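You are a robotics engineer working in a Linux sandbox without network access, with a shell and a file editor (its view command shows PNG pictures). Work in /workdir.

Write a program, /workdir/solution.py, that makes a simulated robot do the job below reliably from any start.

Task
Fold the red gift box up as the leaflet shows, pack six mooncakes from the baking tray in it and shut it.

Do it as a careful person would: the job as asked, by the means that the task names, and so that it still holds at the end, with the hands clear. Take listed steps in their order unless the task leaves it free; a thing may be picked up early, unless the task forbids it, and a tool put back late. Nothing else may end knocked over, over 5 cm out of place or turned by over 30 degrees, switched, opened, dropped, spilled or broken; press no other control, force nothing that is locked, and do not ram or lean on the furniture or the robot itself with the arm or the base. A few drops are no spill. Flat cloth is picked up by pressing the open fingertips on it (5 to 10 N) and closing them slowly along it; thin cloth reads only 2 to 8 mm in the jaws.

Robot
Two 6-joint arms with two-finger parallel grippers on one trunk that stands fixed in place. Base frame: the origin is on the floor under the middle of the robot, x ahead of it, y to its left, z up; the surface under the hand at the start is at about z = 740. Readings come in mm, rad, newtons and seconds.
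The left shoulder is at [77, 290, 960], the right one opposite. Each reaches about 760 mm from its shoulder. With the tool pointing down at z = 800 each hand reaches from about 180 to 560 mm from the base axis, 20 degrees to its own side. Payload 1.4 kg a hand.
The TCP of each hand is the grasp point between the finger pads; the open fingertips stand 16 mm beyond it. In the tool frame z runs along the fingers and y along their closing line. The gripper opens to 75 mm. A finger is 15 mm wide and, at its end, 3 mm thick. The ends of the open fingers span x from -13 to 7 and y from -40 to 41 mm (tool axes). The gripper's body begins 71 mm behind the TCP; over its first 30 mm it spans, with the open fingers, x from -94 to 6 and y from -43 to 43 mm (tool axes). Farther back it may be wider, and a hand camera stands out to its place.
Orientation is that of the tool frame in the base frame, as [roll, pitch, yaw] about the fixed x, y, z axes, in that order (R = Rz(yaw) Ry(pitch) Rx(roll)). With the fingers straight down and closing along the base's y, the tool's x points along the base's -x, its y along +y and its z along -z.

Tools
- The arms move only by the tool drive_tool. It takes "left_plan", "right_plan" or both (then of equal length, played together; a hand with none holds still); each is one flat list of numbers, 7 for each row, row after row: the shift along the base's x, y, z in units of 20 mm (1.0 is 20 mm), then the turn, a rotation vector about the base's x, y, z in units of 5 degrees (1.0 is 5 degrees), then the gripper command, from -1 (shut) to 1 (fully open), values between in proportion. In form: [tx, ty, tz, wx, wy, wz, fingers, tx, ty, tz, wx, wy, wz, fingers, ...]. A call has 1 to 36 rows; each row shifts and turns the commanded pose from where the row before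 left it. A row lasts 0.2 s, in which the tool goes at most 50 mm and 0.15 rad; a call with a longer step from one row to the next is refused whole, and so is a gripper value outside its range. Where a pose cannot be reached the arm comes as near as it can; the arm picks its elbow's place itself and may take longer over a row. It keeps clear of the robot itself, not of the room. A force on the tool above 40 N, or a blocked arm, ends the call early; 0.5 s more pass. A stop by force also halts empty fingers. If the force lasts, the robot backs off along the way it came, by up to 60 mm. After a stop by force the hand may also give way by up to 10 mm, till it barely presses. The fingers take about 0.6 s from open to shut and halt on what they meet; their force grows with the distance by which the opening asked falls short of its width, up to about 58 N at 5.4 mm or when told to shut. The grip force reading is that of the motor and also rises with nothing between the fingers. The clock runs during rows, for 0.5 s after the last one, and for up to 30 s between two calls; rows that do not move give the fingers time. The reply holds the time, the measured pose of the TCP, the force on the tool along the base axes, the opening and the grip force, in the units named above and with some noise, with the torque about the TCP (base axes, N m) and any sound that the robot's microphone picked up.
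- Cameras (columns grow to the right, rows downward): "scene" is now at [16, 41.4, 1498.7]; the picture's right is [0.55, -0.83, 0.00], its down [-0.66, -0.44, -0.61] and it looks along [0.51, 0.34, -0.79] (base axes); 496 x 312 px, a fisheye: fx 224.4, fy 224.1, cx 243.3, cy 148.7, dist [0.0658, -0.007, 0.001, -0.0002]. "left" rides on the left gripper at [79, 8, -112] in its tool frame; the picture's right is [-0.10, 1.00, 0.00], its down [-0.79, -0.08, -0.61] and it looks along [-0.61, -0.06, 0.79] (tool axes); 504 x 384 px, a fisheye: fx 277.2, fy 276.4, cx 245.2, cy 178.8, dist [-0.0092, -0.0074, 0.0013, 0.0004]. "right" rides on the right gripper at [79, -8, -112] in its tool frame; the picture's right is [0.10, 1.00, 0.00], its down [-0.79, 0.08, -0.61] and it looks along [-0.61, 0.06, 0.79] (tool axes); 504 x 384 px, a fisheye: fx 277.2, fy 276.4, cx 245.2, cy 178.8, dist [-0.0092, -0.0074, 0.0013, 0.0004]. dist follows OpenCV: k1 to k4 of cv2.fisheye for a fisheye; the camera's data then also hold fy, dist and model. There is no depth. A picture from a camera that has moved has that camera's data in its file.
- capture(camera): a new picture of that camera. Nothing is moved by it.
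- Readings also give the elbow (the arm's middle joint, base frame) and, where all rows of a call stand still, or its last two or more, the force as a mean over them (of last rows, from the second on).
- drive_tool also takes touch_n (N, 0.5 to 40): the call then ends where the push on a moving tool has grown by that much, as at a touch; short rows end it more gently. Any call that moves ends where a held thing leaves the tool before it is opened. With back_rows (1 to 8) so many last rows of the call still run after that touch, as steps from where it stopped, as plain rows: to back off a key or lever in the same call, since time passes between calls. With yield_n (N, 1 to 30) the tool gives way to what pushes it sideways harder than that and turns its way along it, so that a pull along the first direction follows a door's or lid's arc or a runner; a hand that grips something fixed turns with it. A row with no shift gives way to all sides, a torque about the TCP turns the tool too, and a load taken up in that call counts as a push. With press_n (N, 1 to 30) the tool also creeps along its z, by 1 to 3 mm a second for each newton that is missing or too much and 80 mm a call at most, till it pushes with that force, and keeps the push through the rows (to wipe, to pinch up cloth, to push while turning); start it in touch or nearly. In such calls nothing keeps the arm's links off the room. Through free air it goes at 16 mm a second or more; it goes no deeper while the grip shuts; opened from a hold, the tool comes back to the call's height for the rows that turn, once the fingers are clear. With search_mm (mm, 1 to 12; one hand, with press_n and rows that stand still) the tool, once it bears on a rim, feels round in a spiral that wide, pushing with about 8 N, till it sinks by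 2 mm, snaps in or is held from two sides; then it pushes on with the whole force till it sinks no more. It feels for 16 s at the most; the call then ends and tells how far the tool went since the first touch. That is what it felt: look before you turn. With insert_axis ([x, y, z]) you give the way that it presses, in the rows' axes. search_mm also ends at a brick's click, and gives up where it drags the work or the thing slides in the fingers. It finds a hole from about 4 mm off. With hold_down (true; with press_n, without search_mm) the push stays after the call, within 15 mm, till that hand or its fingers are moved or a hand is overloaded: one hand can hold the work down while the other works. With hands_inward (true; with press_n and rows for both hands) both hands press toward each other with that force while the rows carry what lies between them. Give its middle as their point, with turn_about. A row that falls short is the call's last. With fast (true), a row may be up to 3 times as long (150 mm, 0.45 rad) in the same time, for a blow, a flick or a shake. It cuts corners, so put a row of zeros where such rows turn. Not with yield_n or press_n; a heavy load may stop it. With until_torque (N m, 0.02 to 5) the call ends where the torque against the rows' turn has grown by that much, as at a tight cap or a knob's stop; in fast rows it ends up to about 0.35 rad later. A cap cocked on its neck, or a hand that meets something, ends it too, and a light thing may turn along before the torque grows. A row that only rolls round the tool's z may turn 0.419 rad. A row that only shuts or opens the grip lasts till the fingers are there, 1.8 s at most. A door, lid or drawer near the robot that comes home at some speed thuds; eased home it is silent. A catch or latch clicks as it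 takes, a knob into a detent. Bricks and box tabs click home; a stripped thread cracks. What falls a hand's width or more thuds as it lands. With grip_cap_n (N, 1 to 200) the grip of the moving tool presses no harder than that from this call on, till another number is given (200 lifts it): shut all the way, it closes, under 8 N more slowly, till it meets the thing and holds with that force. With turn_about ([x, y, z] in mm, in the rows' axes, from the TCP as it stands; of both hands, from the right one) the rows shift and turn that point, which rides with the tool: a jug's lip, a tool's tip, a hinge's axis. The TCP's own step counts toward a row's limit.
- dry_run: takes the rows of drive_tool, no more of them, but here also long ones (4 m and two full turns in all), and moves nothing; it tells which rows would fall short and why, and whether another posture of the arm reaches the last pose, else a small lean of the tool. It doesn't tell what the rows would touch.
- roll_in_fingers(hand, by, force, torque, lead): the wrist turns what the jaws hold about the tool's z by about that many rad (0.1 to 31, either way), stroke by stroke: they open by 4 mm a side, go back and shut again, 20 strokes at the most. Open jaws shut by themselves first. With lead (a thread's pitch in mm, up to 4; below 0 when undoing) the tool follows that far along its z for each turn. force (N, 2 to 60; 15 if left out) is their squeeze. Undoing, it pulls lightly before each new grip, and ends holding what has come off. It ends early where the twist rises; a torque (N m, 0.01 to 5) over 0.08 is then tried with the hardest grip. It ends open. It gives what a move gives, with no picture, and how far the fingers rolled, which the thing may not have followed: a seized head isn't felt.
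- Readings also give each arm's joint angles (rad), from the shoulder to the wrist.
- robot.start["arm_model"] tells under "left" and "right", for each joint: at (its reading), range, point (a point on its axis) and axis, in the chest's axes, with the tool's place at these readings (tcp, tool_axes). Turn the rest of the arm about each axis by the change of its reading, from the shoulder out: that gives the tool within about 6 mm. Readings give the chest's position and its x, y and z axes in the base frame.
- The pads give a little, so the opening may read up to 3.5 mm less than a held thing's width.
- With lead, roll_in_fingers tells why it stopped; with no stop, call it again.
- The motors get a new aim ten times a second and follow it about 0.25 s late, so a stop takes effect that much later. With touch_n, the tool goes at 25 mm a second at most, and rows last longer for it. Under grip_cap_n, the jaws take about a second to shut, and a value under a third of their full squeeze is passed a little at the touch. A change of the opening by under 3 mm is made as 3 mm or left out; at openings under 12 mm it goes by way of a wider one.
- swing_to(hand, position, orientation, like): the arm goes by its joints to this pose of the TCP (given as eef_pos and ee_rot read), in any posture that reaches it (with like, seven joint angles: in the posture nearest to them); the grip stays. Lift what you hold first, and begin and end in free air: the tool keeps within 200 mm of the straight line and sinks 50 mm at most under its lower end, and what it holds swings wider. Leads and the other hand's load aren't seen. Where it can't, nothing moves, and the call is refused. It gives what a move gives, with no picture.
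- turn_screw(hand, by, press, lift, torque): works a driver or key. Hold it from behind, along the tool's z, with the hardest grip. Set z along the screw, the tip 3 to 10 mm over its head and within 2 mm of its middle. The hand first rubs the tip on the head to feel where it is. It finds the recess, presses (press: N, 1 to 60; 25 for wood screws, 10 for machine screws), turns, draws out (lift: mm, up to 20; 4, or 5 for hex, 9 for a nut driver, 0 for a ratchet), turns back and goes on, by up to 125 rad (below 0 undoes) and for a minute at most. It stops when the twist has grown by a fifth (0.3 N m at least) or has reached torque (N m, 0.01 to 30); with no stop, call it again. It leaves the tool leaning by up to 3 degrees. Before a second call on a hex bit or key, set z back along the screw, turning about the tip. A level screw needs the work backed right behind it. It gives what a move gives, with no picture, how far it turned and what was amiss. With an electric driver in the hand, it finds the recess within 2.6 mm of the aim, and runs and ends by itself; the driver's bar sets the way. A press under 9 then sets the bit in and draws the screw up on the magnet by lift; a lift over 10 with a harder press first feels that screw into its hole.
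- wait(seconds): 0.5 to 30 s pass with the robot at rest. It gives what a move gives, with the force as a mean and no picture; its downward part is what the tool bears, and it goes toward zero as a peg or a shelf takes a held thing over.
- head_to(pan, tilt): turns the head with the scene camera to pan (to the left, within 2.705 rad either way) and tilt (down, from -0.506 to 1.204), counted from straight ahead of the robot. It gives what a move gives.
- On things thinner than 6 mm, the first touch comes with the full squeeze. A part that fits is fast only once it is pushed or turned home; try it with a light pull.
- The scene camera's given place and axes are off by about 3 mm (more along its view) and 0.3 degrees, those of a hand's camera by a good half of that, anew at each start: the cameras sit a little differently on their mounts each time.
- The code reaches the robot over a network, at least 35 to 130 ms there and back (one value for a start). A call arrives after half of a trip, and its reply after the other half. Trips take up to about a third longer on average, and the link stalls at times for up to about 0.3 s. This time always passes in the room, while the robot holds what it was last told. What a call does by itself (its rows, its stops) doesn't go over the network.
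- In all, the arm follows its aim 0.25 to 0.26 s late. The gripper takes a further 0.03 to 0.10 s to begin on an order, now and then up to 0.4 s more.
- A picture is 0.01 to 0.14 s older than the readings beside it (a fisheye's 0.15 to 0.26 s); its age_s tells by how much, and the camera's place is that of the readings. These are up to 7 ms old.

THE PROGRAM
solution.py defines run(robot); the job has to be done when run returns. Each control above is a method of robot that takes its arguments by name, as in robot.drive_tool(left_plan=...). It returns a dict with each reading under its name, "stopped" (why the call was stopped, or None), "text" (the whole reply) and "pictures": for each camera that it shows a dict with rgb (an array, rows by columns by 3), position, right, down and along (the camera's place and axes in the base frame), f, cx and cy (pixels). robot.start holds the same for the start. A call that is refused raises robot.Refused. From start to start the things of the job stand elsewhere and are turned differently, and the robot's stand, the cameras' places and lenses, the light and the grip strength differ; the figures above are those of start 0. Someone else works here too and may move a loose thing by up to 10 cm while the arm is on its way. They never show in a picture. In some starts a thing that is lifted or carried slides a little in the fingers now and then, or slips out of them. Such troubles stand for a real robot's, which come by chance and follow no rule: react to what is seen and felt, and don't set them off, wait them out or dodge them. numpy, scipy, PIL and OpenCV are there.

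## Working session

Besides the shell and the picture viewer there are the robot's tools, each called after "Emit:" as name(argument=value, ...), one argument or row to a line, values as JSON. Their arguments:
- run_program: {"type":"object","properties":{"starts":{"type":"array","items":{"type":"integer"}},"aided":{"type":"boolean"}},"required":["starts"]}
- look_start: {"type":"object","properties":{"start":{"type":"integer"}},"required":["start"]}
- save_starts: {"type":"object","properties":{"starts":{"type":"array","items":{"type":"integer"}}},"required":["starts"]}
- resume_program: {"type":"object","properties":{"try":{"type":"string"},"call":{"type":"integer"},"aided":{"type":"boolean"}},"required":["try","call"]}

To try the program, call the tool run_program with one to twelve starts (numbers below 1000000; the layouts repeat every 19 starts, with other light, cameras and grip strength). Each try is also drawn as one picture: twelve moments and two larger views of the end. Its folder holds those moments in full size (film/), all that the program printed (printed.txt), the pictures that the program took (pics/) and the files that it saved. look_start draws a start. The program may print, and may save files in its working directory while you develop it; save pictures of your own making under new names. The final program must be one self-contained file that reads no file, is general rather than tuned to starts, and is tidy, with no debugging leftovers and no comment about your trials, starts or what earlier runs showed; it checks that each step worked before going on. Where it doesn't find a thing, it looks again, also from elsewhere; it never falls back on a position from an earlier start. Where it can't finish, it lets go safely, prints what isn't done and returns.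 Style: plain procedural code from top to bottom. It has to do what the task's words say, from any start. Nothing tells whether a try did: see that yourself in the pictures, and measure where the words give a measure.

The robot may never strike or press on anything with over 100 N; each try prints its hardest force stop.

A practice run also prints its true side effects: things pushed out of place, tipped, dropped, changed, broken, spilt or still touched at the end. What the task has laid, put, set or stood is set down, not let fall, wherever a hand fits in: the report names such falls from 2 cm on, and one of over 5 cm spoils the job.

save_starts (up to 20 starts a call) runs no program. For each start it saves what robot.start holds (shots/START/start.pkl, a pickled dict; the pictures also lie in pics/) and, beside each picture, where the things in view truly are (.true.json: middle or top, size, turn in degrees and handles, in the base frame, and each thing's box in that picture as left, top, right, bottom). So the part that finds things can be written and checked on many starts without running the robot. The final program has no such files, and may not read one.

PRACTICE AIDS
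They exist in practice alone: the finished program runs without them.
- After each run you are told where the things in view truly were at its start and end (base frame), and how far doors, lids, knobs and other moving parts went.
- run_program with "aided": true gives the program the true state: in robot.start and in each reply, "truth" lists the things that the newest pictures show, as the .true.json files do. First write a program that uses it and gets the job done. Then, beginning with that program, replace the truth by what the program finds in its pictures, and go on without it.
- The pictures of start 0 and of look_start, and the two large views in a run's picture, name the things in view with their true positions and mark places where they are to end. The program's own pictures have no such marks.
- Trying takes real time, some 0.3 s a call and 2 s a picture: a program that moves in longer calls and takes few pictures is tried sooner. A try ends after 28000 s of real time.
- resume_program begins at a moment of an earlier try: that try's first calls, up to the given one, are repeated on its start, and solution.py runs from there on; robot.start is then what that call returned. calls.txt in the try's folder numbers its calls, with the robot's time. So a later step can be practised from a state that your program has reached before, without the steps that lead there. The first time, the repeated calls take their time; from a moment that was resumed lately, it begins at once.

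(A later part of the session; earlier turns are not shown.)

```bash
cd /workdir/src; wc -l *.py; cat build.sh; cat p1_base.py
```

```text
    65 dev.py
   234 p1_base.py
   106 p2_belief.py
   134 p3_move.py
   304 p4_vision.py
   250 p5_plan.py
   409 p6_strokes.py
   152 p7_steps.py
    29 x1.py
    20 x10.py
    30 x11.py
    21 x12.py
    14 x2.py
    23 x3.py
    11 x4.py
    27 x5.py
    14 x6.py
    23 x7.py
    16 x8.py
     4 x9.py
    73 xc.py
  1959 total
#!/bin/bash
cd /workdir/src; cat p1_base.py p2_belief.py p3_move.py p4_vision.py $( ls p[5-8]_*.py 2>/dev/null ) dev.py "$@" > ../solution.py; python3 -m py_compile ../solution.py
"""Fold the red gift box, pack six mooncakes from the tray in it and shut it.

Lengths are in mm.  The box frame has its origin on the table under the middle of the box's
floor, u (x) toward the lid, v (y) to the left and z up.  Poses are 4 x 4 matrices.
"""
from functools import partial
from itertools import repeat
from types import SimpleNamespace

import cv2
import numpy as np
from scipy.ndimage import gaussian_filter, map_coordinates
from scipy.spatial.distance import cdist
from scipy.spatial.transform import Rotation

HANDS = ("left", "right")
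TABLE = 740.0
X, Y, Z = np.eye(3)


class Failed(Exception):
    """A step did not work out and cannot be repaired."""


# ---------------------------------------------------------------- geometry

def unit(v):
    v = np.asarray(v, float)
    return v / (np.linalg.norm(v, axis=-1, keepdims=True) + 1e-12)


def turn(axis, degrees):
    """Rotation matrix about a unit axis."""
    x, y, z = axis
    k = np.array([[0, -z, y], [z, 0, -x], [-y, x, 0]])
    a = np.radians(degrees)
    return np.eye(3) + np.sin(a) * k + (1 - np.cos(a)) * k @ k


def from_rotvec(w):
    """Rotation matrix of a rotation vector given in degrees."""
    return turn(unit(w), np.linalg.norm(w))


def to_rotvec(rot):
    """Rotation vector of a matrix, in degrees."""
    s = np.array([rot[2, 1] - rot[1, 2], rot[0, 2] - rot[2, 0], rot[1, 0] - rot[0, 1]]) / 2
    c = (np.trace(rot) - 1) / 2
    if c < -0.9:
        return Rotation.from_matrix(rot).as_rotvec(degrees=True)
    return unit(s) * np.degrees(np.arctan2(np.linalg.norm(s), c))


def pose(rot=np.eye(3), place=(0, 0, 0)):
    t = np.eye(4)
    t[:3, :3], t[:3, 3] = rot, place
    return t


def inverse(t):
    return pose(t[:3, :3].T, -t[:3, :3].T @ t[:3, 3])


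def carry(t, points):
    return np.asarray(points, float) @ t[:3, :3].T + t[:3, 3]


def about(point, axis, degrees):
    """The motion that turns about the line through a point."""
    rot = turn(axis, degrees)
    return pose(rot, point - rot @ point)


def shifted(t, by):
    return pose(t[:3, :3], t[:3, 3] + by)


def nudged(t, step):
    """Shift a pose by step[:3] and turn it about its own origin by step[3:]."""
    return pose(from_rotvec(step[3:]) @ t[:3, :3], t[:3, 3] + step[:3])


def difference(a, b):
    """The step that nudges pose b into pose a."""
    return np.r_[a[:3, 3] - b[:3, 3], to_rotvec(a[:3, :3] @ b[:3, :3].T)]


# ---------------------------------------------------------------- the arms

JOINTS = [0, 1, 3, 4, 5, 6]
TIP = 16.0
DOWN = np.diag([-1.0, 1.0, -1.0])
SHOULDER, UPPER_ARM, FOREARM, CRANK, WRIST, HAND, HAND_SIDE = 20.0, 264.0, 245.0, 60.0, 74.0, 166.3, 44.0


def arm_from(hand, model, chest):
    """An arm with all its joints at zero: a point and the axis of each joint, and the tool's pose."""
    s = 1 if hand == "left" else -1
    base = np.array([*model["point"][0][:2], model["point"][1][2]]) + chest
    links = [0 * X, SHOULDER * X, UPPER_ARM * Z, FOREARM * Z - CRANK * X, WRIST * Z, 0 * X]
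    points = base + np.cumsum(links, 0)
    return SimpleNamespace(side=s, base=base, range=np.degrees(model["range"])[JOINTS], points=points,
                           axes=np.array([-s * Z, Y, Y, Y, -s * X, Y]),
                           tool=pose(turn(X, 90 * s), points[5] + (HAND_SIDE, -s * HAND, 0)))


def chain(arm, q):
    """Tool pose, and a point and the axis of each joint, at joint angles q (degrees)."""
    rot, shift = np.eye(3), np.zeros(3)
    points, axes = np.empty((6, 3)), np.empty((6, 3))
    for i in range(6):
        points[i], axes[i] = rot @ arm.points[i] + shift, rot @ arm.axes[i]
        rot = rot @ turn(arm.axes[i], q[i])
        shift = points[i] - rot @ arm.points[i]
    return pose(rot, shift) @ arm.tool, points, axes


def joints_for(arm, tool):
    """Joint angles for a tool pose or an array of them.  They may lie outside the joints' ranges."""
    x, z = tool[..., :3, 0], tool[..., :3, 2]
    wrist = tool[..., :3, 3] - HAND * z - HAND_SIDE * x - arm.base
    out = unit(wrist * (1, 1, 0))
    pitch = np.arctan2((z * out).sum(-1), z[..., 2]) % (2 * np.pi)
    swing = np.arccos(np.clip(-arm.side * (z * np.cross(Z, out)).sum(-1), -1, 1))
    up = np.cos(pitch)[..., None] * out - np.sin(pitch)[..., None] * Z
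    roll = np.arctan2(-arm.side * (np.cross(up, x) * z).sum(-1), (up * x).sum(-1))
    ahead, high = (wrist * out).sum(-1) - SHOULDER - WRIST * np.sin(pitch), wrist[..., 2] - WRIST * np.cos(pitch)
    fore = np.hypot(FOREARM, CRANK)
    c = (ahead ** 2 + high ** 2 - UPPER_ARM ** 2 - fore ** 2) / (2 * UPPER_ARM * fore)
    bend = np.arccos(np.clip(c, -1, 1)) - np.maximum(c - 1, 0)
    shoulder = np.arctan2(ahead, high) - np.arctan2(fore * np.sin(bend), UPPER_ARM + fore * np.cos(bend))
    elbow = bend + np.arctan2(CRANK, FOREARM)
    pan = -arm.side * np.arctan2(out[..., 1], out[..., 0])
    return np.degrees(np.stack([pan, shoulder, elbow, pitch - shoulder - elbow, swing, roll], -1))


def slack(arm, q):
    """By how many degrees the joints stay off their stops, and the elbow off a stretched arm."""
    low = np.maximum(arm.range[:, 0], (-180, -180, 25, -180, 10, -180))
    high = np.minimum(arm.range[:, 1], (180, 180, 180, 180, 170, 180))
    return np.minimum(q - low, high - q).min(-1)


def weight_on_joints(tool, points, axes):
    """Rough torque of the arm's own weight about each joint, N m."""
    centres = [(points[1] + points[2]) / 2, (points[2] + points[3]) / 2, points[4], (points[5] + tool[:3, 3]) / 2]
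    torque = np.zeros(6)
    for centre, mass, last in zip(centres, (1.4, 1.0, 0.8, 0.8), (2, 3, 4, 6)):
        arm = centre - points[:last]
        torque[:last] -= 9.81e-3 * mass * (axes[:last, 0] * arm[:, 1] - axes[:last, 1] * arm[:, 0])
    return torque


# What an arm's readings hide: joint offsets, sag, play, an offset of the tool, an offset of the
# whole arm, the seat of the camera, and a remainder that changes from pose to pose.
OFFSET, SAG, PLAY, TOOL, STAND, SEAT, REST = (slice(6 * i, 6 * i + 6) for i in range(7))
ARM_SPREAD = np.r_[1.2, 1, 1.5, 2, 1.2, 2,  0, 0.06, 0.12, 0.5, 0.5, 0.5,  [0.08] * 6,  3, 3, 4, 0.3, 0.3, 0.8,
                   3, 3, 3, 0.3, 0.5, 0.3,  1.5, 1.5, 1.5, 0.2, 0.2, 0.2,  0.7, 0.7, 0.5, 0.12, 0.12, 0.12]
ARM_USUAL = np.zeros(42)
ARM_USUAL[SAG] = 0, 0.06, 0.05, 0.5, 0.6, 0.6


def true_tool(arm, q, read, sense, hidden):
    """Where the tool really is when it reads so, its joints having last turned in this sense."""
    tool, points, axes = chain(arm, q)
    bent = chain(arm, q + hidden[OFFSET] + hidden[SAG] * weight_on_joints(tool, points, axes) + hidden[PLAY] * sense)[0]
    real = nudged(read, difference(bent, tool)) @ nudged(np.eye(4), hidden[TOOL])
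    middle = np.array([350, 130, TABLE])
    real = shifted(nudged(np.eye(4), hidden[STAND]) @ shifted(real, -middle), middle)
    return nudged(real, hidden[REST])


def gripper_parts(gap):
    """Convex pieces of the gripper in the tool frame: two fingers in two pieces each, body, wrist, camera."""
    def slab(x0, x1, y0, y1, z):
        return [(x, y, z) for x in (x0, x1) for y in (y0, y1)]
    parts = []
    for s in (1, -1):
        y = s * gap / 2
        knuckle = slab(-28, 6, y, y + s * 7, -13)
        parts.append(slab(-6, 6, y, y + s * 2, TIP) + knuckle)
        parts.append(knuckle + slab(-62, 6, y, y + s * 22, -50) + slab(-94, 6, y, y + s * 23, -70))
    parts.append(slab(-94, 6, -43, 43, -62) + slab(-94, 6, -43, 43, -95))
    parts.append(slab(-78, -10, -34, 34, -95) + slab(-78, -10, -34, 34, -200))
    parts.append(slab(64, 98, -22, 22, -100) + slab(64, 98, -22, 22, -135) + slab(-15, -10, -6, 6, -130))
    return [np.array(p, float) for p in parts]


# ---------------------------------------------------------------- the box

CARD = 3.0


def both_ways(half):
    return half + [(u, -v) for u, v in half[::-1]]


def blank_panels():
    """Each panel of the flat blank: its parent, a point and the axis of its crease, its outline."""
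    panels = {
        "floor": (None, (0, 0), Y, both_ways([(-76.5, 101.5), (76.5, 101.5)])),
        "front": ("floor", (-76.5, 0), Y, both_ways([(-125.5, 103), (-76.5, 103)])),
        "top": ("front", (-125.5, 0), Y, both_ways([(-132.4, 99), (-125.5, 99)])),
        "inner": ("top", (-132.4, 0), Y, both_ways([(-179, 38.5), (-182, 39.5), (-182, 71), (-179, 73), (-179, 96.3), (-132.4, 99)])),
        "back": ("floor", (76.5, 0), -Y, both_ways([(76.5, 102), (125.7, 102)])),
        "lid": ("back", (125.7, 0), -Y, both_ways([(125.7, 97), (270, 97)])),
        "flap": ("lid", (270, 0), -Y, both_ways([(270, 91.8), (311, 81)])),
    }
    for name, s in (("left", 1), ("right", -1)):
        sided = {
            "side": ("floor", (0, 101.5), s * X, [(-73.3, 101.5), (-73.3, 151.2), (73.3, 151.2), (73.3, 101.5)]),
            "front ear": (name + " side", (-73.3, 127), Y, [(-73.3, 105), (-132.3, 105), (-132.3, 139.5), (-110, 149.2), (-73.3, 149.2)]),
            "back ear": (name + " side", (73.3, 127), -Y, [(73.3, 105), (73.3, 149.2), (108, 149.2), (130.4, 139.5), (130.4, 105)]),
            "wing": ("lid", (198, 97), s * X, [(132.5, 97), (133.5, 102), (139.4, 110.7), (147.5, 120.2), (162, 130.4),
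                                               (178.7, 138.6), (247.4, 138.6), (263.5, 97)]),
        }
        for part, (parent, (u, v), axis, outline) in sided.items():
            panels[f"{name} {part}"] = (parent, (u, s * v), axis, [(a, s * b) for a, b in outline][::s])
    return {name: SimpleNamespace(parent=parent, pivot=np.array([*pivot, CARD / 2]), axis=axis, outline=np.array(outline, float))
            for name, (parent, pivot, axis, outline) in panels.items()}


PANELS = blank_panels()
CREASES = list(PANELS)[1:]


def panel_poses(angles):
    """For each panel, the motion from the flat blank to its place, with creases bent by these angles."""
    poses = {"floor": np.eye(4)}
    for name in CREASES:
        p = PANELS[name]
        poses[name] = poses[p.parent] @ about(p.pivot, p.axis, angles.get(name, 0.0))
    return poses
```

```bash
cd /workdir/src; cat p2_belief.py p3_move.py
```

```text
# ---------------------------------------------------------------- what the program knows

# One Gaussian belief holds the box's pose, its creases, the seat of the head's camera and what
# each arm's readings hide.  Every picture refines it.
BOX, BENDS, HEAD = slice(0, 6), slice(6, 20), slice(20, 26)
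ARMS = {"left": slice(26, 68), "right": slice(68, 110)}
SHAPE = ["x", "y", "z", "roll", "pitch", "yaw", *CREASES]
S = SimpleNamespace()
FLEX = 0.09


def begin(robot):
    S.robot, S.now = robot, robot.start
    S.arm = {h: arm_from(h, robot.start["arm_model"][h], np.array(robot.start["chest position"])) for h in HANDS}
    S.aim = {h: read_pose(h) for h in HANDS}
    S.gap = {h: S.now[h + "_finger_gap"] for h in HANDS}
    S.sense = {h: np.zeros(6) for h in HANDS}
    S.goal = {h: None for h in HANDS}
    S.blocks, S.things = {}, {}
    S.mean = np.r_[350, 150, TABLE, np.zeros(23), ARM_USUAL, ARM_USUAL]
    S.cov = np.diag(np.r_[100, 100, 0.05, 0.01, 0.01, 45, [0.3] * 14, 2.5, 2.5, 4, 0.3, 0.3, 0.3, ARM_SPREAD, ARM_SPREAD] ** 2)


def read_pose(hand):
    return pose(Rotation.from_euler("xyz", S.now[hand + "_ee_rot"]).as_matrix(), S.now[hand + "_eef_pos"])


def read_joints(hand):
    return joints_for(S.arm[hand], read_pose(hand))


def tool_pose(hand):
    """The true pose of the tool.  Under load the links flex by a share of what the joints give."""
    arm, q = S.arm[hand], read_joints(hand)
    strain = joints_for(arm, S.aim[hand]) - q
    strain -= np.clip(strain, -1, 1)
    flexed = nudged(read_pose(hand), difference(chain(arm, q - FLEX * strain)[0], chain(arm, q)[0]))
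    return true_tool(arm, q, flexed, S.sense[hand], S.mean[ARMS[hand]])


def box_pose(values=None):
    x, y, z, roll, pitch, yaw = S.mean[BOX] if values is None else values
    return pose(turn(Z, yaw) @ from_rotvec([roll, pitch, 0]), (x, y, z))


def bends():
    return dict(zip(CREASES, S.mean[BENDS]))


def forget(index, value, spread):
    """Replace one entry of the belief by a fresh guess."""
    S.cov[index, :] = S.cov[:, index] = 0
    S.mean[index], S.cov[index, index] = value, spread ** 2


def expect(name, value, spread):
    forget(SHAPE.index(name), value, spread)


def shape_with(changes):
    """The box's pose and creases as believed, but for these changes."""
    return np.array([changes.get(name, value) for name, value in zip(SHAPE, S.mean)])


def box_may_have_moved(by):
    for index, spread in ((0, by), (1, by), (5, by / 2.5)):
        S.cov[index, index] += spread ** 2


def take_reply(reply):
    """Note new readings.  The pose-dependent remainder of an arm's error fades as the arm moves."""
    before = {h: read_joints(h) for h in HANDS}
    S.now = reply
    for h in HANDS:
        moved = read_joints(h) - before[h]
        S.sense[h] = np.clip(S.sense[h] + moved / 0.3, -1, 1)
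        keep = np.exp(-np.linalg.norm(moved) / 40)
        rest = np.arange(110)[ARMS[h]][REST]
        S.mean[rest] *= keep
        S.cov[rest, :] *= keep
        S.cov[:, rest] *= keep
        S.cov[rest, rest] += (1 - keep ** 2) * ARM_SPREAD[REST] ** 2



def learn(error, spread):
    """Update the belief by one measurement: error() tells how far the belief is off it."""
    mean, now = S.mean, error()
    slope = np.zeros(len(mean))
    for i, step in enumerate(0.05 * np.eye(len(mean))):
        S.mean = mean + step
        slope[i] = (error() - now) / 0.05
    gain = S.cov @ slope / (slope @ S.cov @ slope + spread ** 2)
    S.mean, S.cov = mean - gain * now, S.cov - np.outer(gain, slope @ S.cov)


def fingertips(hand):
    """The true corners of both fingers' ends."""
    half = S.now[hand + "_finger_gap"] / 2
    return carry(tool_pose(hand), [(x, s * y, TIP) for x in (-6, 6) for s in (1, -1) for y in (half, half + 2)])


def rests_on(hand, level):
    """Learn from a hand whose lowest fingertip bears on something this high above the table."""
    learn(lambda: fingertips(hand)[:, 2].min() - TABLE - level, 0.8)

# ---------------------------------------------------------------- moving

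LAG = np.array([0.22, 0.72, 0.55, 0.6, 0.58, 0.45])      # degrees that friction holds each joint back
GIVE = np.array([0.72, 0.72, 0.72, 5.7, 5.7, 5.7])      # degrees that each joint yields per N m


def step_to(tool, gap=None, push=(0, 0, 0), speed=110, angles=None, then=None, cost=0, guessed=False, held=0):
    """A waypoint: true tool pose, opening, force to press with there (N), speed on the way (mm/s), the creases that
    have changed by then, a function of the hand to call on arrival, how ill the pose suits its purpose, and whether
    the force is only a guess at what it takes to get there."""
    return SimpleNamespace(tool=tool, gap=gap, push=np.array(push, float), speed=speed, angles=angles or {}, then=then,
                           cost=cost, guessed=guessed, width=max(gap or 0, held))


def joints_to_reach(hand, tool):
    """The joint readings at which the tool truly has this pose."""
    arm, hidden = S.arm[hand], S.mean[ARMS[hand]]
    q = joints_for(arm, tool)
    for _ in range(2):
        read = chain(arm, q)[0]
        q = joints_for(arm, nudged(tool, difference(read, true_tool(arm, q, read, S.sense[hand], hidden))))
    return q


def aim_for(hand, q, sense, push):
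    """The pose to command so that the soft arm comes to rest at q, pressing with this force."""
    arm = S.arm[hand]
    tool, points, axes = chain(arm, q)
    torque = np.cross(axes, carry(tool, TIP * Z) - points) @ push / 1000
    return within_range(arm, q + LAG * sense + (1 + FLEX) * GIVE * torque)


def within_range(arm, q):
    return chain(arm, np.clip(q, np.maximum(arm.range[:, 0] + 1.2, (-180, -180, 17, -180, -180, -180)), arm.range[:, 1] - 1.2))[0]


def rows_through(hand, waypoints, counts):
    """Commanded poses and openings, one for each row, along the waypoints."""
    last = S.goal[hand] or step_to(tool_pose(hand))
    q, sense, gap, rows = read_joints(hand), S.sense[hand].copy(), S.gap[hand], []
    for point, count in zip(waypoints, counts):
        step, gap_end = difference(point.tool, last.tool), gap if point.gap is None else point.gap
        for t in np.arange(1, count + 1) / count:
            before, q = q, joints_to_reach(hand, nudged(last.tool, t * step))
            if slack(S.arm[hand], q) < -6:
                raise Failed(f"the {hand} hand cannot reach {np.round(point.tool[:3, 3])} {q}")
            sense = np.clip(sense + (q - before) / 0.15, -1, 1)
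            rows.append((aim_for(hand, q, sense, last.push + t * (point.push - last.push)), gap + t * (gap_end - gap)))
        last, gap = point, gap_end
    return rows


def send(rows, **options):
    """Play rows of commanded poses and openings, given for one hand or both."""
    steps = {}
    for hand, sequence in rows.items():
        poses = [S.aim[hand]] + [aim for aim, _ in sequence]
        steps[hand] = [difference(b, a) for a, b in zip(poses, poses[1:])]
    plans = {hand: [] for hand in rows}
    for i in range(len(next(iter(rows.values())))):
        pieces = int(max(max(np.linalg.norm(s[i][:3]) / 48, np.linalg.norm(s[i][3:]) / 8.3) for s in steps.values())) + 1
        for hand in rows:
            opening = np.clip(rows[hand][i][1] / 37.5 - 1, -1, 1)
            plans[hand] += [[*(steps[hand][i][:3] / 20 / pieces), *(steps[hand][i][3:] / 5 / pieces), opening]] * pieces
    for first in range(0, len(next(iter(plans.values()))), 36):
        reply = S.robot.drive_tool(**{h + "_plan": np.ravel(p[first:first + 36]).tolist() for h, p in plans.items()}, **options)
        take_reply(reply)
        if reply["stopped"] or "out of reach" in reply["text"]:
            for hand in HANDS if reply["stopped"] else rows:
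                S.aim[hand], S.goal[hand] = read_pose(hand), None
            trace("drive", reply, rows)
            return False
        if first + 36 < len(next(iter(plans.values()))): S.calls += 1
    for hand, sequence in rows.items():
        S.aim[hand], S.gap[hand] = sequence[-1]
    trace("drive", reply, rows)
    return True


def move(paths, **options):
    """Take one hand or both through their waypoints, in step with each other."""
    counts = []
    for i in range(len(next(iter(paths.values())))):
        need = 1
        for hand, path in paths.items():
            last = path[i - 1] if i else S.goal[hand] or step_to(tool_pose(hand))
            step = difference(path[i].tool, last.tool)
            gap = next((p.gap for p in path[:i][::-1] if p.gap is not None), S.gap[hand])
            squeeze = 0 if path[i].gap is None else abs(path[i].gap - gap)
            far = max(np.linalg.norm(step[:3]), 3.2 * np.linalg.norm(step[3:]), squeeze, 2 * np.linalg.norm(path[i].push - last.push))
            need = max(need, int(np.ceil(far / (0.2 * path[i].speed))))
        counts.append(need)
    rows = {hand: rows_through(hand, path, counts) for hand, path in paths.items()}
    for hand, path in paths.items():
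        S.goal[hand] = path[-1]
    return send(rows, **options)


def allowed(hand, path):
    """Ask the robot whether it would play a path, with the other arm where it is."""
    aims = [S.aim[hand]] + [aim for aim, _ in rows_through(hand, path, [1] * len(path))][:36]
    rows = [[*(difference(b, a) / (20, 20, 20, 5, 5, 5)), -1] for a, b in zip(aims, aims[1:])]
    text = S.robot.dry_run(**{hand + "_plan": np.ravel(rows).tolist()})["text"]
    S.calls += 1
    if "fall short" in text: log('DRY', text[:200])
    return "fall short" not in text


def go(hand, *waypoints, **options):
    return move({hand: list(waypoints)}, **options)


def settle(hand, tolerance=1.0, tries=4):
    """In free air: creep joint by joint until the tool is where it was sent."""
    arm, goal = S.arm[hand], S.goal[hand]
    for _ in range(tries):
        if np.linalg.norm(carry(tool_pose(hand), TIP * Z) - carry(goal.tool, TIP * Z)) < tolerance:
            return
        q = read_joints(hand)
        aimed = joints_for(arm, S.aim[hand])
        error = joints_to_reach(hand, goal.tool) - q
        lead = aimed - q
        against = np.maximum(0.7 * LAG - lead * np.sign(error), 0)
        ahead = aimed + np.where(np.abs(error) > 0.06, error + against * np.sign(error), 0)
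        send({hand: [(within_range(arm, ahead), S.gap[hand])] * 2})



def anchor(hand):
    """In free air: make the arm's aim known again after a call was cut short."""
    take_reply(S.robot.swing_to(hand=hand, position=list(S.now[hand + "_eef_pos"]), orientation=list(S.now[hand + "_ee_rot"]),
                                like=list(S.now[hand + "_joint angles"])))
    S.aim[hand], S.goal[hand] = read_pose(hand), None
```

```bash
cd /workdir/src; cat p5_plan.py
```

```text
# ---------------------------------------------------------------- planning

def hand_spheres():
    """The shut gripper as spheres in the tool frame: centre, radius, and the finger (1, -1, 0) each belongs to."""
    spheres = []
    for z, count in ((15, 2), (9, 2), (2, 3), (-5, 3), (-13, 3), (-23, 4), (-35, 4), (-50, 4)):
        r = np.interp(z, (-50, -13, 15), (11, 3.5, 1))
        for x in np.linspace(np.interp(z, (-50, -13, 15), (-62, -28, -6)) + r, 6 - r, count):
            spheres += [(x, s * r, z, r, s) for s in (1, -1)]
    spheres += [(x, y, -78, 17, 0) for x in (-79, -56, -32, -9) for y in (-28, 0, 28)]
    spheres += [(x, y, z, 5, 0) for x in (-90, 2) for y in (-39, 39) for z in (-67, -90)]
    spheres += [(-44, 0, -125, 38, 0), (81, 0, -117, 28, 0), (45, 0, -122, 14, 0), (15, 0, -127, 12, 0)]
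    spheres = np.array(spheres, float)
    return spheres[:, :3], spheres[:, 3], spheres[:, 4]


HAND_CENTRES, HAND_RADII, FINGER = hand_spheres()
RADII = np.r_[HAND_RADII, 38, 37, 35, 42, [47.0] * 12]
FINGER_ENDS = 34
ROOM_WANTED, ROOM_NEEDED = 14.0, 2.0


def block(place, size, cylinder=False):
    """An obstacle: the inverse of its middle's pose, half its size, and whether it is round."""
    return inverse(place), np.array(size) / 2, cylinder


BODY = [block(pose(place=(29, 0, 850)), (300, 900, 24)), block(pose(place=(0, 0, 1000)), (200, 160, 1400))]
PANEL_BLOCKS = [(pose(place=(*(p.outline.min(0) + p.outline.max(0)) / 2, CARD / 2)), (*np.ptp(p.outline, axis=0), CARD))
                for p in PANELS.values()]


def box_blocks(angles):
    """The panels as obstacles, with these creases changed from what is believed."""
    key = tuple(np.round(shape_with(angles), 1))
    if key not in S.blocks:
        S.blocks[key] = [block(place @ middle, size) for place, (middle, size) in zip(placed_panels(key[:6], key[6:]), PANEL_BLOCKS)]
    return S.blocks[key]


def arm_spheres(hand, tools, gaps):
    """For each tool pose, the centres of the spheres that make up gripper and arm; the upper arm's come last."""
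    arm = S.arm[hand]
    q = np.radians(joints_for(arm, tools))[:, :, None]
    local = HAND_CENTRES + np.multiply.outer(np.broadcast_to(gaps, len(tools)), FINGER / 2)[..., None] * Y
    gripper = local @ tools[:, :3, :3].transpose(0, 2, 1) + tools[:, None, :3, 3]
    out = np.cos(q[:, 0]) * X - arm.side * np.sin(q[:, 0]) * Y
    pitch = q[:, 1:4].sum(1)
    wrist = tools[:, :3, 3] - HAND * tools[:, :3, 2] - HAND_SIDE * tools[:, :3, 0]
    cuff = wrist - WRIST * (np.sin(pitch) * out + np.cos(pitch) * Z)
    shoulder = arm.base + SHOULDER * out
    elbow = shoulder + UPPER_ARM * (np.sin(q[:, 1]) * out + np.cos(q[:, 1]) * Z)
    crank = elbow + CRANK * (np.sin(q[:, 1] + q[:, 2]) * Z - np.cos(q[:, 1] + q[:, 2]) * out)
    outward = np.sin(pitch) * Z - np.cos(pitch) * out
    motor = [wrist + 69 * outward, 0.3 * wrist + 0.7 * cuff + 37 * outward]
    links = [motor, np.linspace(wrist, cuff, 3)[:2], np.linspace(cuff, crank, 6), np.linspace(elbow, shoulder, 6)]
    return np.concatenate([gripper, np.concatenate(links).transpose(1, 0, 2)], 1)


def distances(centres, blocks):
    """From each sphere of an arm to each obstacle."""
    places, halves, cylinders = (np.array(a) for a in zip(*blocks))
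    local = (centres @ places[:, :3, :3].reshape(-1, 3).T).reshape(*centres.shape[:-1], len(blocks), 3) + places[:, :3, 3]
    local[..., cylinders, :2] = np.linalg.norm(local[..., cylinders, :2], axis=-1, keepdims=True) * (1, 0)
    return np.linalg.norm(np.maximum(np.abs(local) - halves, 0), axis=-1) - RADII[:, None]


def apart(first, second, radii=(RADII, RADII)):
    """The least distance between two sets of spheres, for each pose."""
    square = (first ** 2).sum(-1)[..., None] + (second ** 2).sum(-1)[..., None, :] - 2 * first @ np.swapaxes(second, -1, -2)
    return (np.sqrt(np.maximum(square, 0)) - radii[0][:, None] - radii[1]).min((-2, -1))


def room_from_robot(centres):
    """How far an arm stays from the robot's body, and its gripper from its own upper arm."""
    count = len(HAND_RADII)
    return np.minimum(distances(centres, BODY)[:, :-3].min((1, 2)), apart(centres[:, :count], centres[:, -6:], (HAND_RADII, RADII[-6:])))


def room_from_things(centres, angles, touched):
    """How far an arm stays from the table and all on it.  The fingers' ends are free to touch the named things."""
    names = ["table", *PANELS, *S.things]
    blocks = [block(pose(place=(0, 0, TABLE - 500)), (4000, 4000, 1000)), *box_blocks(angles), *S.things.values()]
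    gaps = distances(centres, blocks)
    near = [name in touched for name in names]
    gaps[..., :FINGER_ENDS, near] = np.inf
    gaps[..., :np.count_nonzero(FINGER), near] += 8
    return gaps.min((1, 2))


def arm_now(hand):
    """An arm's spheres where it is, and where it is told to be."""
    return [arm_spheres(hand, tool[None], S.now[hand + "_finger_gap"]) for tool in (tool_pose(hand), S.aim[hand])]


def review(hand, path, touched):
    """Rate a path: its penalty for tight spots, and the arm's spheres along it, as they are and as they are aimed."""
    arm = S.arm[hand]
    q = joints_for(arm, np.array([p.tool for p in path]))
    spare = slack(arm, q).min()
    if spare < 5 or np.abs(np.diff(q, axis=0)).max() > 60:
        return None
    room, real = np.inf, []
    for last, point in zip(path[:1] + path, path):
        step = difference(point.tool, last.tool)
        shares = np.linspace(1, 0, int(np.linalg.norm(step * (1, 1, 1, 2, 2, 2)) / 16) + 1, endpoint=False)
        real.append(arm_spheres(hand, np.array([nudged(last.tool, t * step) for t in shares]), point.width))
        room = min(room, room_from_things(real[-1][:None if point.angles == last.angles else 1], point.angles, touched).min())
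        if room < ROOM_NEEDED:
            return None
    real = np.concatenate(real)
    aims = np.array([aim_for(hand, joints, 0, p.push) for joints, p in zip(q, path)])
    aimed = arm_spheres(hand, aims, [p.width for p in path])
    spare = min(spare, slack(arm, joints_for(arm, aims)).min() + 3.5)
    room = min(room, room_from_robot(real).min() - 5, room_from_robot(aimed).min() - 8)
    if spare < 5 or room < ROOM_NEEDED:
        return None
    return SimpleNamespace(penalty=1.5 * max(ROOM_WANTED - room, 0) + max(14 - spare, 0), spheres=(real, aimed), path=path)


def crowding(first, second):
    """The penalty for two arms coming close, each given as it is and as it is aimed."""
    room = min(apart(a, b).min() for a, b in zip(first, second))
    return np.inf if room < 8 else max(25 - room, 0)


def other(hand):
    return HANDS[1 - HANDS.index(hand)]


def choose(choices, touched, holds=None):
    """The best of the choices (cost, function that gives a path), for either hand.  With holds, choices of the same
    kind for the other hand, also the best hold that leaves room for it.  Returns cost, hand, stroke and hold."""
    S.blocks, best, held = {}, (np.inf, None, None, None), {}
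    holds = holds and sorted(holds, key=lambda choice: choice[0])
    resting = {hand: [arm_spheres(hand, RESTS[hand][None], 75)] * 2 for hand in HANDS}
    for cost, stroke in sorted(choices, key=lambda choice: choice[0]):
        if cost >= best[0] - 4:
            break
        path = stroke()
        for hand in HANDS:
            work = review(hand, path, touched)
            if work and not holds:
                best = min(best, (cost + work.penalty + crowding(work.spheres, resting[other(hand)]), hand, stroke, None), key=lambda b: b[0])
            for i, (hold_cost, hold) in enumerate(holds if work and holds else ()):
                total = cost + work.penalty + hold_cost
                if total >= best[0] - 2:
                    break
                if (hand, i) not in held:
                    held[hand, i] = review(other(hand), hold(), HELD)
                if held[hand, i] and total + held[hand, i].penalty < best[0]:
                    pressing = [spheres[-1:] for spheres in held[hand, i].spheres]
                    total += held[hand, i].penalty + crowding(work.spheres, pressing)
                    if total < best[0] and all(room_from_things(pressing[0], p.angles, HELD) > 4 for p in path):
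                        best = (total, hand, stroke, hold)
    return best


LEANS = [(0, 0)] + [(lean, way) for lean in (10, 20, 30, 40, 50) for way in np.arange(0, 360, 600 / lean)]
ROTATIONS = np.array([turn(turn(Z, way)[0], lean) @ turn(Z, spin) @ DOWN for lean, way in LEANS for spin in range(0, 360, 20)])
TURNS = np.degrees(np.arccos(np.clip((np.einsum("aij,bij->ab", ROTATIONS, ROTATIONS) - 1) / 2, -1, 1)))
JOINT_WEIGHTS = np.array([1, 1, 1, 0.5, 0.5, 0.4])


def fitting(hand, point, touched):
    """Of a waypoint's many orientations, those that a hand can take: their index, own cost, cost of tightness,
    the gripper's middle and the weighted joint angles."""
    q = joints_for(S.arm[hand], point.tool)
    spare, own = slack(S.arm[hand], q), point.cost + (1 + point.tool[:, 2, 2]) * 25
    index = np.flatnonzero((spare > 7) & (own < 45))
    centres = arm_spheres(hand, point.tool[index], point.width)
    room = np.minimum(room_from_things(centres, point.angles, touched), room_from_robot(centres) - 12)
    tight = np.maximum(ROOM_WANTED - room, 0) ** 2 / 2 + np.maximum(16 - spare[index], 0) ** 2 / 3
    facts = index, own[index], tight, centres[:, :len(HAND_RADII)].mean(1), q[index] * JOINT_WEIGHTS
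    return [fact[room > ROOM_NEEDED + 1] for fact in facts]


def steered(stroke, touched):
    """Choices for a stroke that may take another orientation at each waypoint: for either hand the cheapest sequence
    of orientations, found by dynamic programming, and such as keep the hand more to its own side."""
    points, choices = stroke(repeat(ROTATIONS)), []
    for hand in HANDS:
        side, stages = S.arm[hand].side * Y, [fitting(hand, point, touched) for point in points]
        for aside in (0 * X, side, side + X, side - X) if all(len(stage[0]) for stage in stages) else ():
            total, trail, last, joints = np.zeros(len(stages[0][0])), [], stages[0][0], stages[0][4]
            for index, own, tight, middle, q in stages:
                ways = total[:, None] + np.where(TURNS[np.ix_(last, index)] < 27, (cdist(joints, q) / 5) ** 2, np.inf)
                total, last, joints = ways.min(0) + own + tight - 0.5 * middle @ aside, index, q
                trail.append(ways.argmin(0))
            pick, rots, cost = total.argmin(), [], 0
            for (index, own, *_), back in zip(stages[::-1], trail[::-1]):
                rots, cost, pick = [ROTATIONS[index[pick]]] + rots, cost + own[pick] / len(stages), back[pick]
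            if np.isfinite(total.min()):
                choices.append((cost, partial(stroke, rots)))
    return choices


def route(hand, tool, gap):
    """Waypoints through free air from where the hand is to a pose: straight by the joints, or by a detour."""
    arm, neighbour = S.arm[hand], arm_now(other(hand))
    start, end = joints_for(arm, tool_pose(hand)), joints_for(arm, tool)

    def room(q):
        centres = arm_spheres(hand, np.array([chain(arm, joints)[0] for joints in q]), max(gap, S.gap[hand]))
        return np.min([room_from_things(centres, {}, ()), room_from_robot(centres), *(apart(centres, n) - 5 for n in neighbour)])
    needed = min(25, room([start, end]) - 3)
    chance = np.random.default_rng(0)
    for spread in np.linspace(0, 40, 300):
        vias = np.linspace(start, end, 4) + spread * np.outer((0, 1, 1, 0), chance.normal(size=6) - 0.6 * np.eye(6)[1])
        q = np.vstack([np.linspace(a, b, int(np.abs((b - a) * JOINT_WEIGHTS).max() / 3) + 2)[1:] for a, b in zip(vias, vias[1:])])
        if slack(arm, q).min() > min(3, slack(arm, start) - 1) and room(q) > needed:
            return [step_to(chain(arm, joints)[0], gap, speed=220) for joints in q[::-1][::3][::-1]]
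    raise Failed(f"the {hand} hand finds no free way")


def travel(hand, tool, gap):
    if not go(hand, *route(hand, tool, gap), step_to(tool, gap), grip_cap_n=200):
        raise Failed(f"the {hand} hand was stopped on its way")


def press_to(hand, point, fix):
    """Go to a waypoint whose force is only a guess.  The force and the aim are corrected, in fix, until the fingertip
    neither lags nor strays."""
    way = unit(point.push)
    for _ in range(3):
        if not go(hand, step_to(shifted(point.tool, fix.offset), point.gap, fix.gain * point.push, point.speed, point.angles)):
            return False
        pushing, idle = (carry(aim_for(hand, read_joints(hand), 0, share * fix.gain * point.push), TIP * Z) for share in (1, 0))
        error = carry(tool_pose(hand), TIP * Z) - carry(point.tool, TIP * Z)
        ahead, astray = error @ way, error - (error @ way) * way
        fix.gain = np.clip(fix.gain * np.clip(1 - 0.8 * ahead / max((pushing - idle) @ way, 6), 0.7, 1.35), 0.4, 1.8)
        fix.offset = np.clip(fix.offset - (fix.offset @ way) * way - 0.6 * astray, -9, 9)
        log('   gain', round(fix.gain, 2), fix.offset)
        if ahead > -4.5 and np.linalg.norm(astray) < 7:
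            break
    return True


def follow(hand, path):
    """Run along a path and do what its waypoints ask for on arrival.  Tells whether all of it was done."""
    fix, batch = SimpleNamespace(gain=0.85, offset=np.zeros(3)), []
    for point, after in zip(path, path[1:] + [None]):
        batch.append(point)
        if point.then or point.guessed or not after or after.guessed or getattr(S, 'stepwise', 0) and len(path) > 5:
            arrived = press_to(hand, point, fix) if point.guessed else go(hand, *batch)
            if not arrived or (point.then and point.then(hand) is False):
                return False
            batch = []
    return True
```

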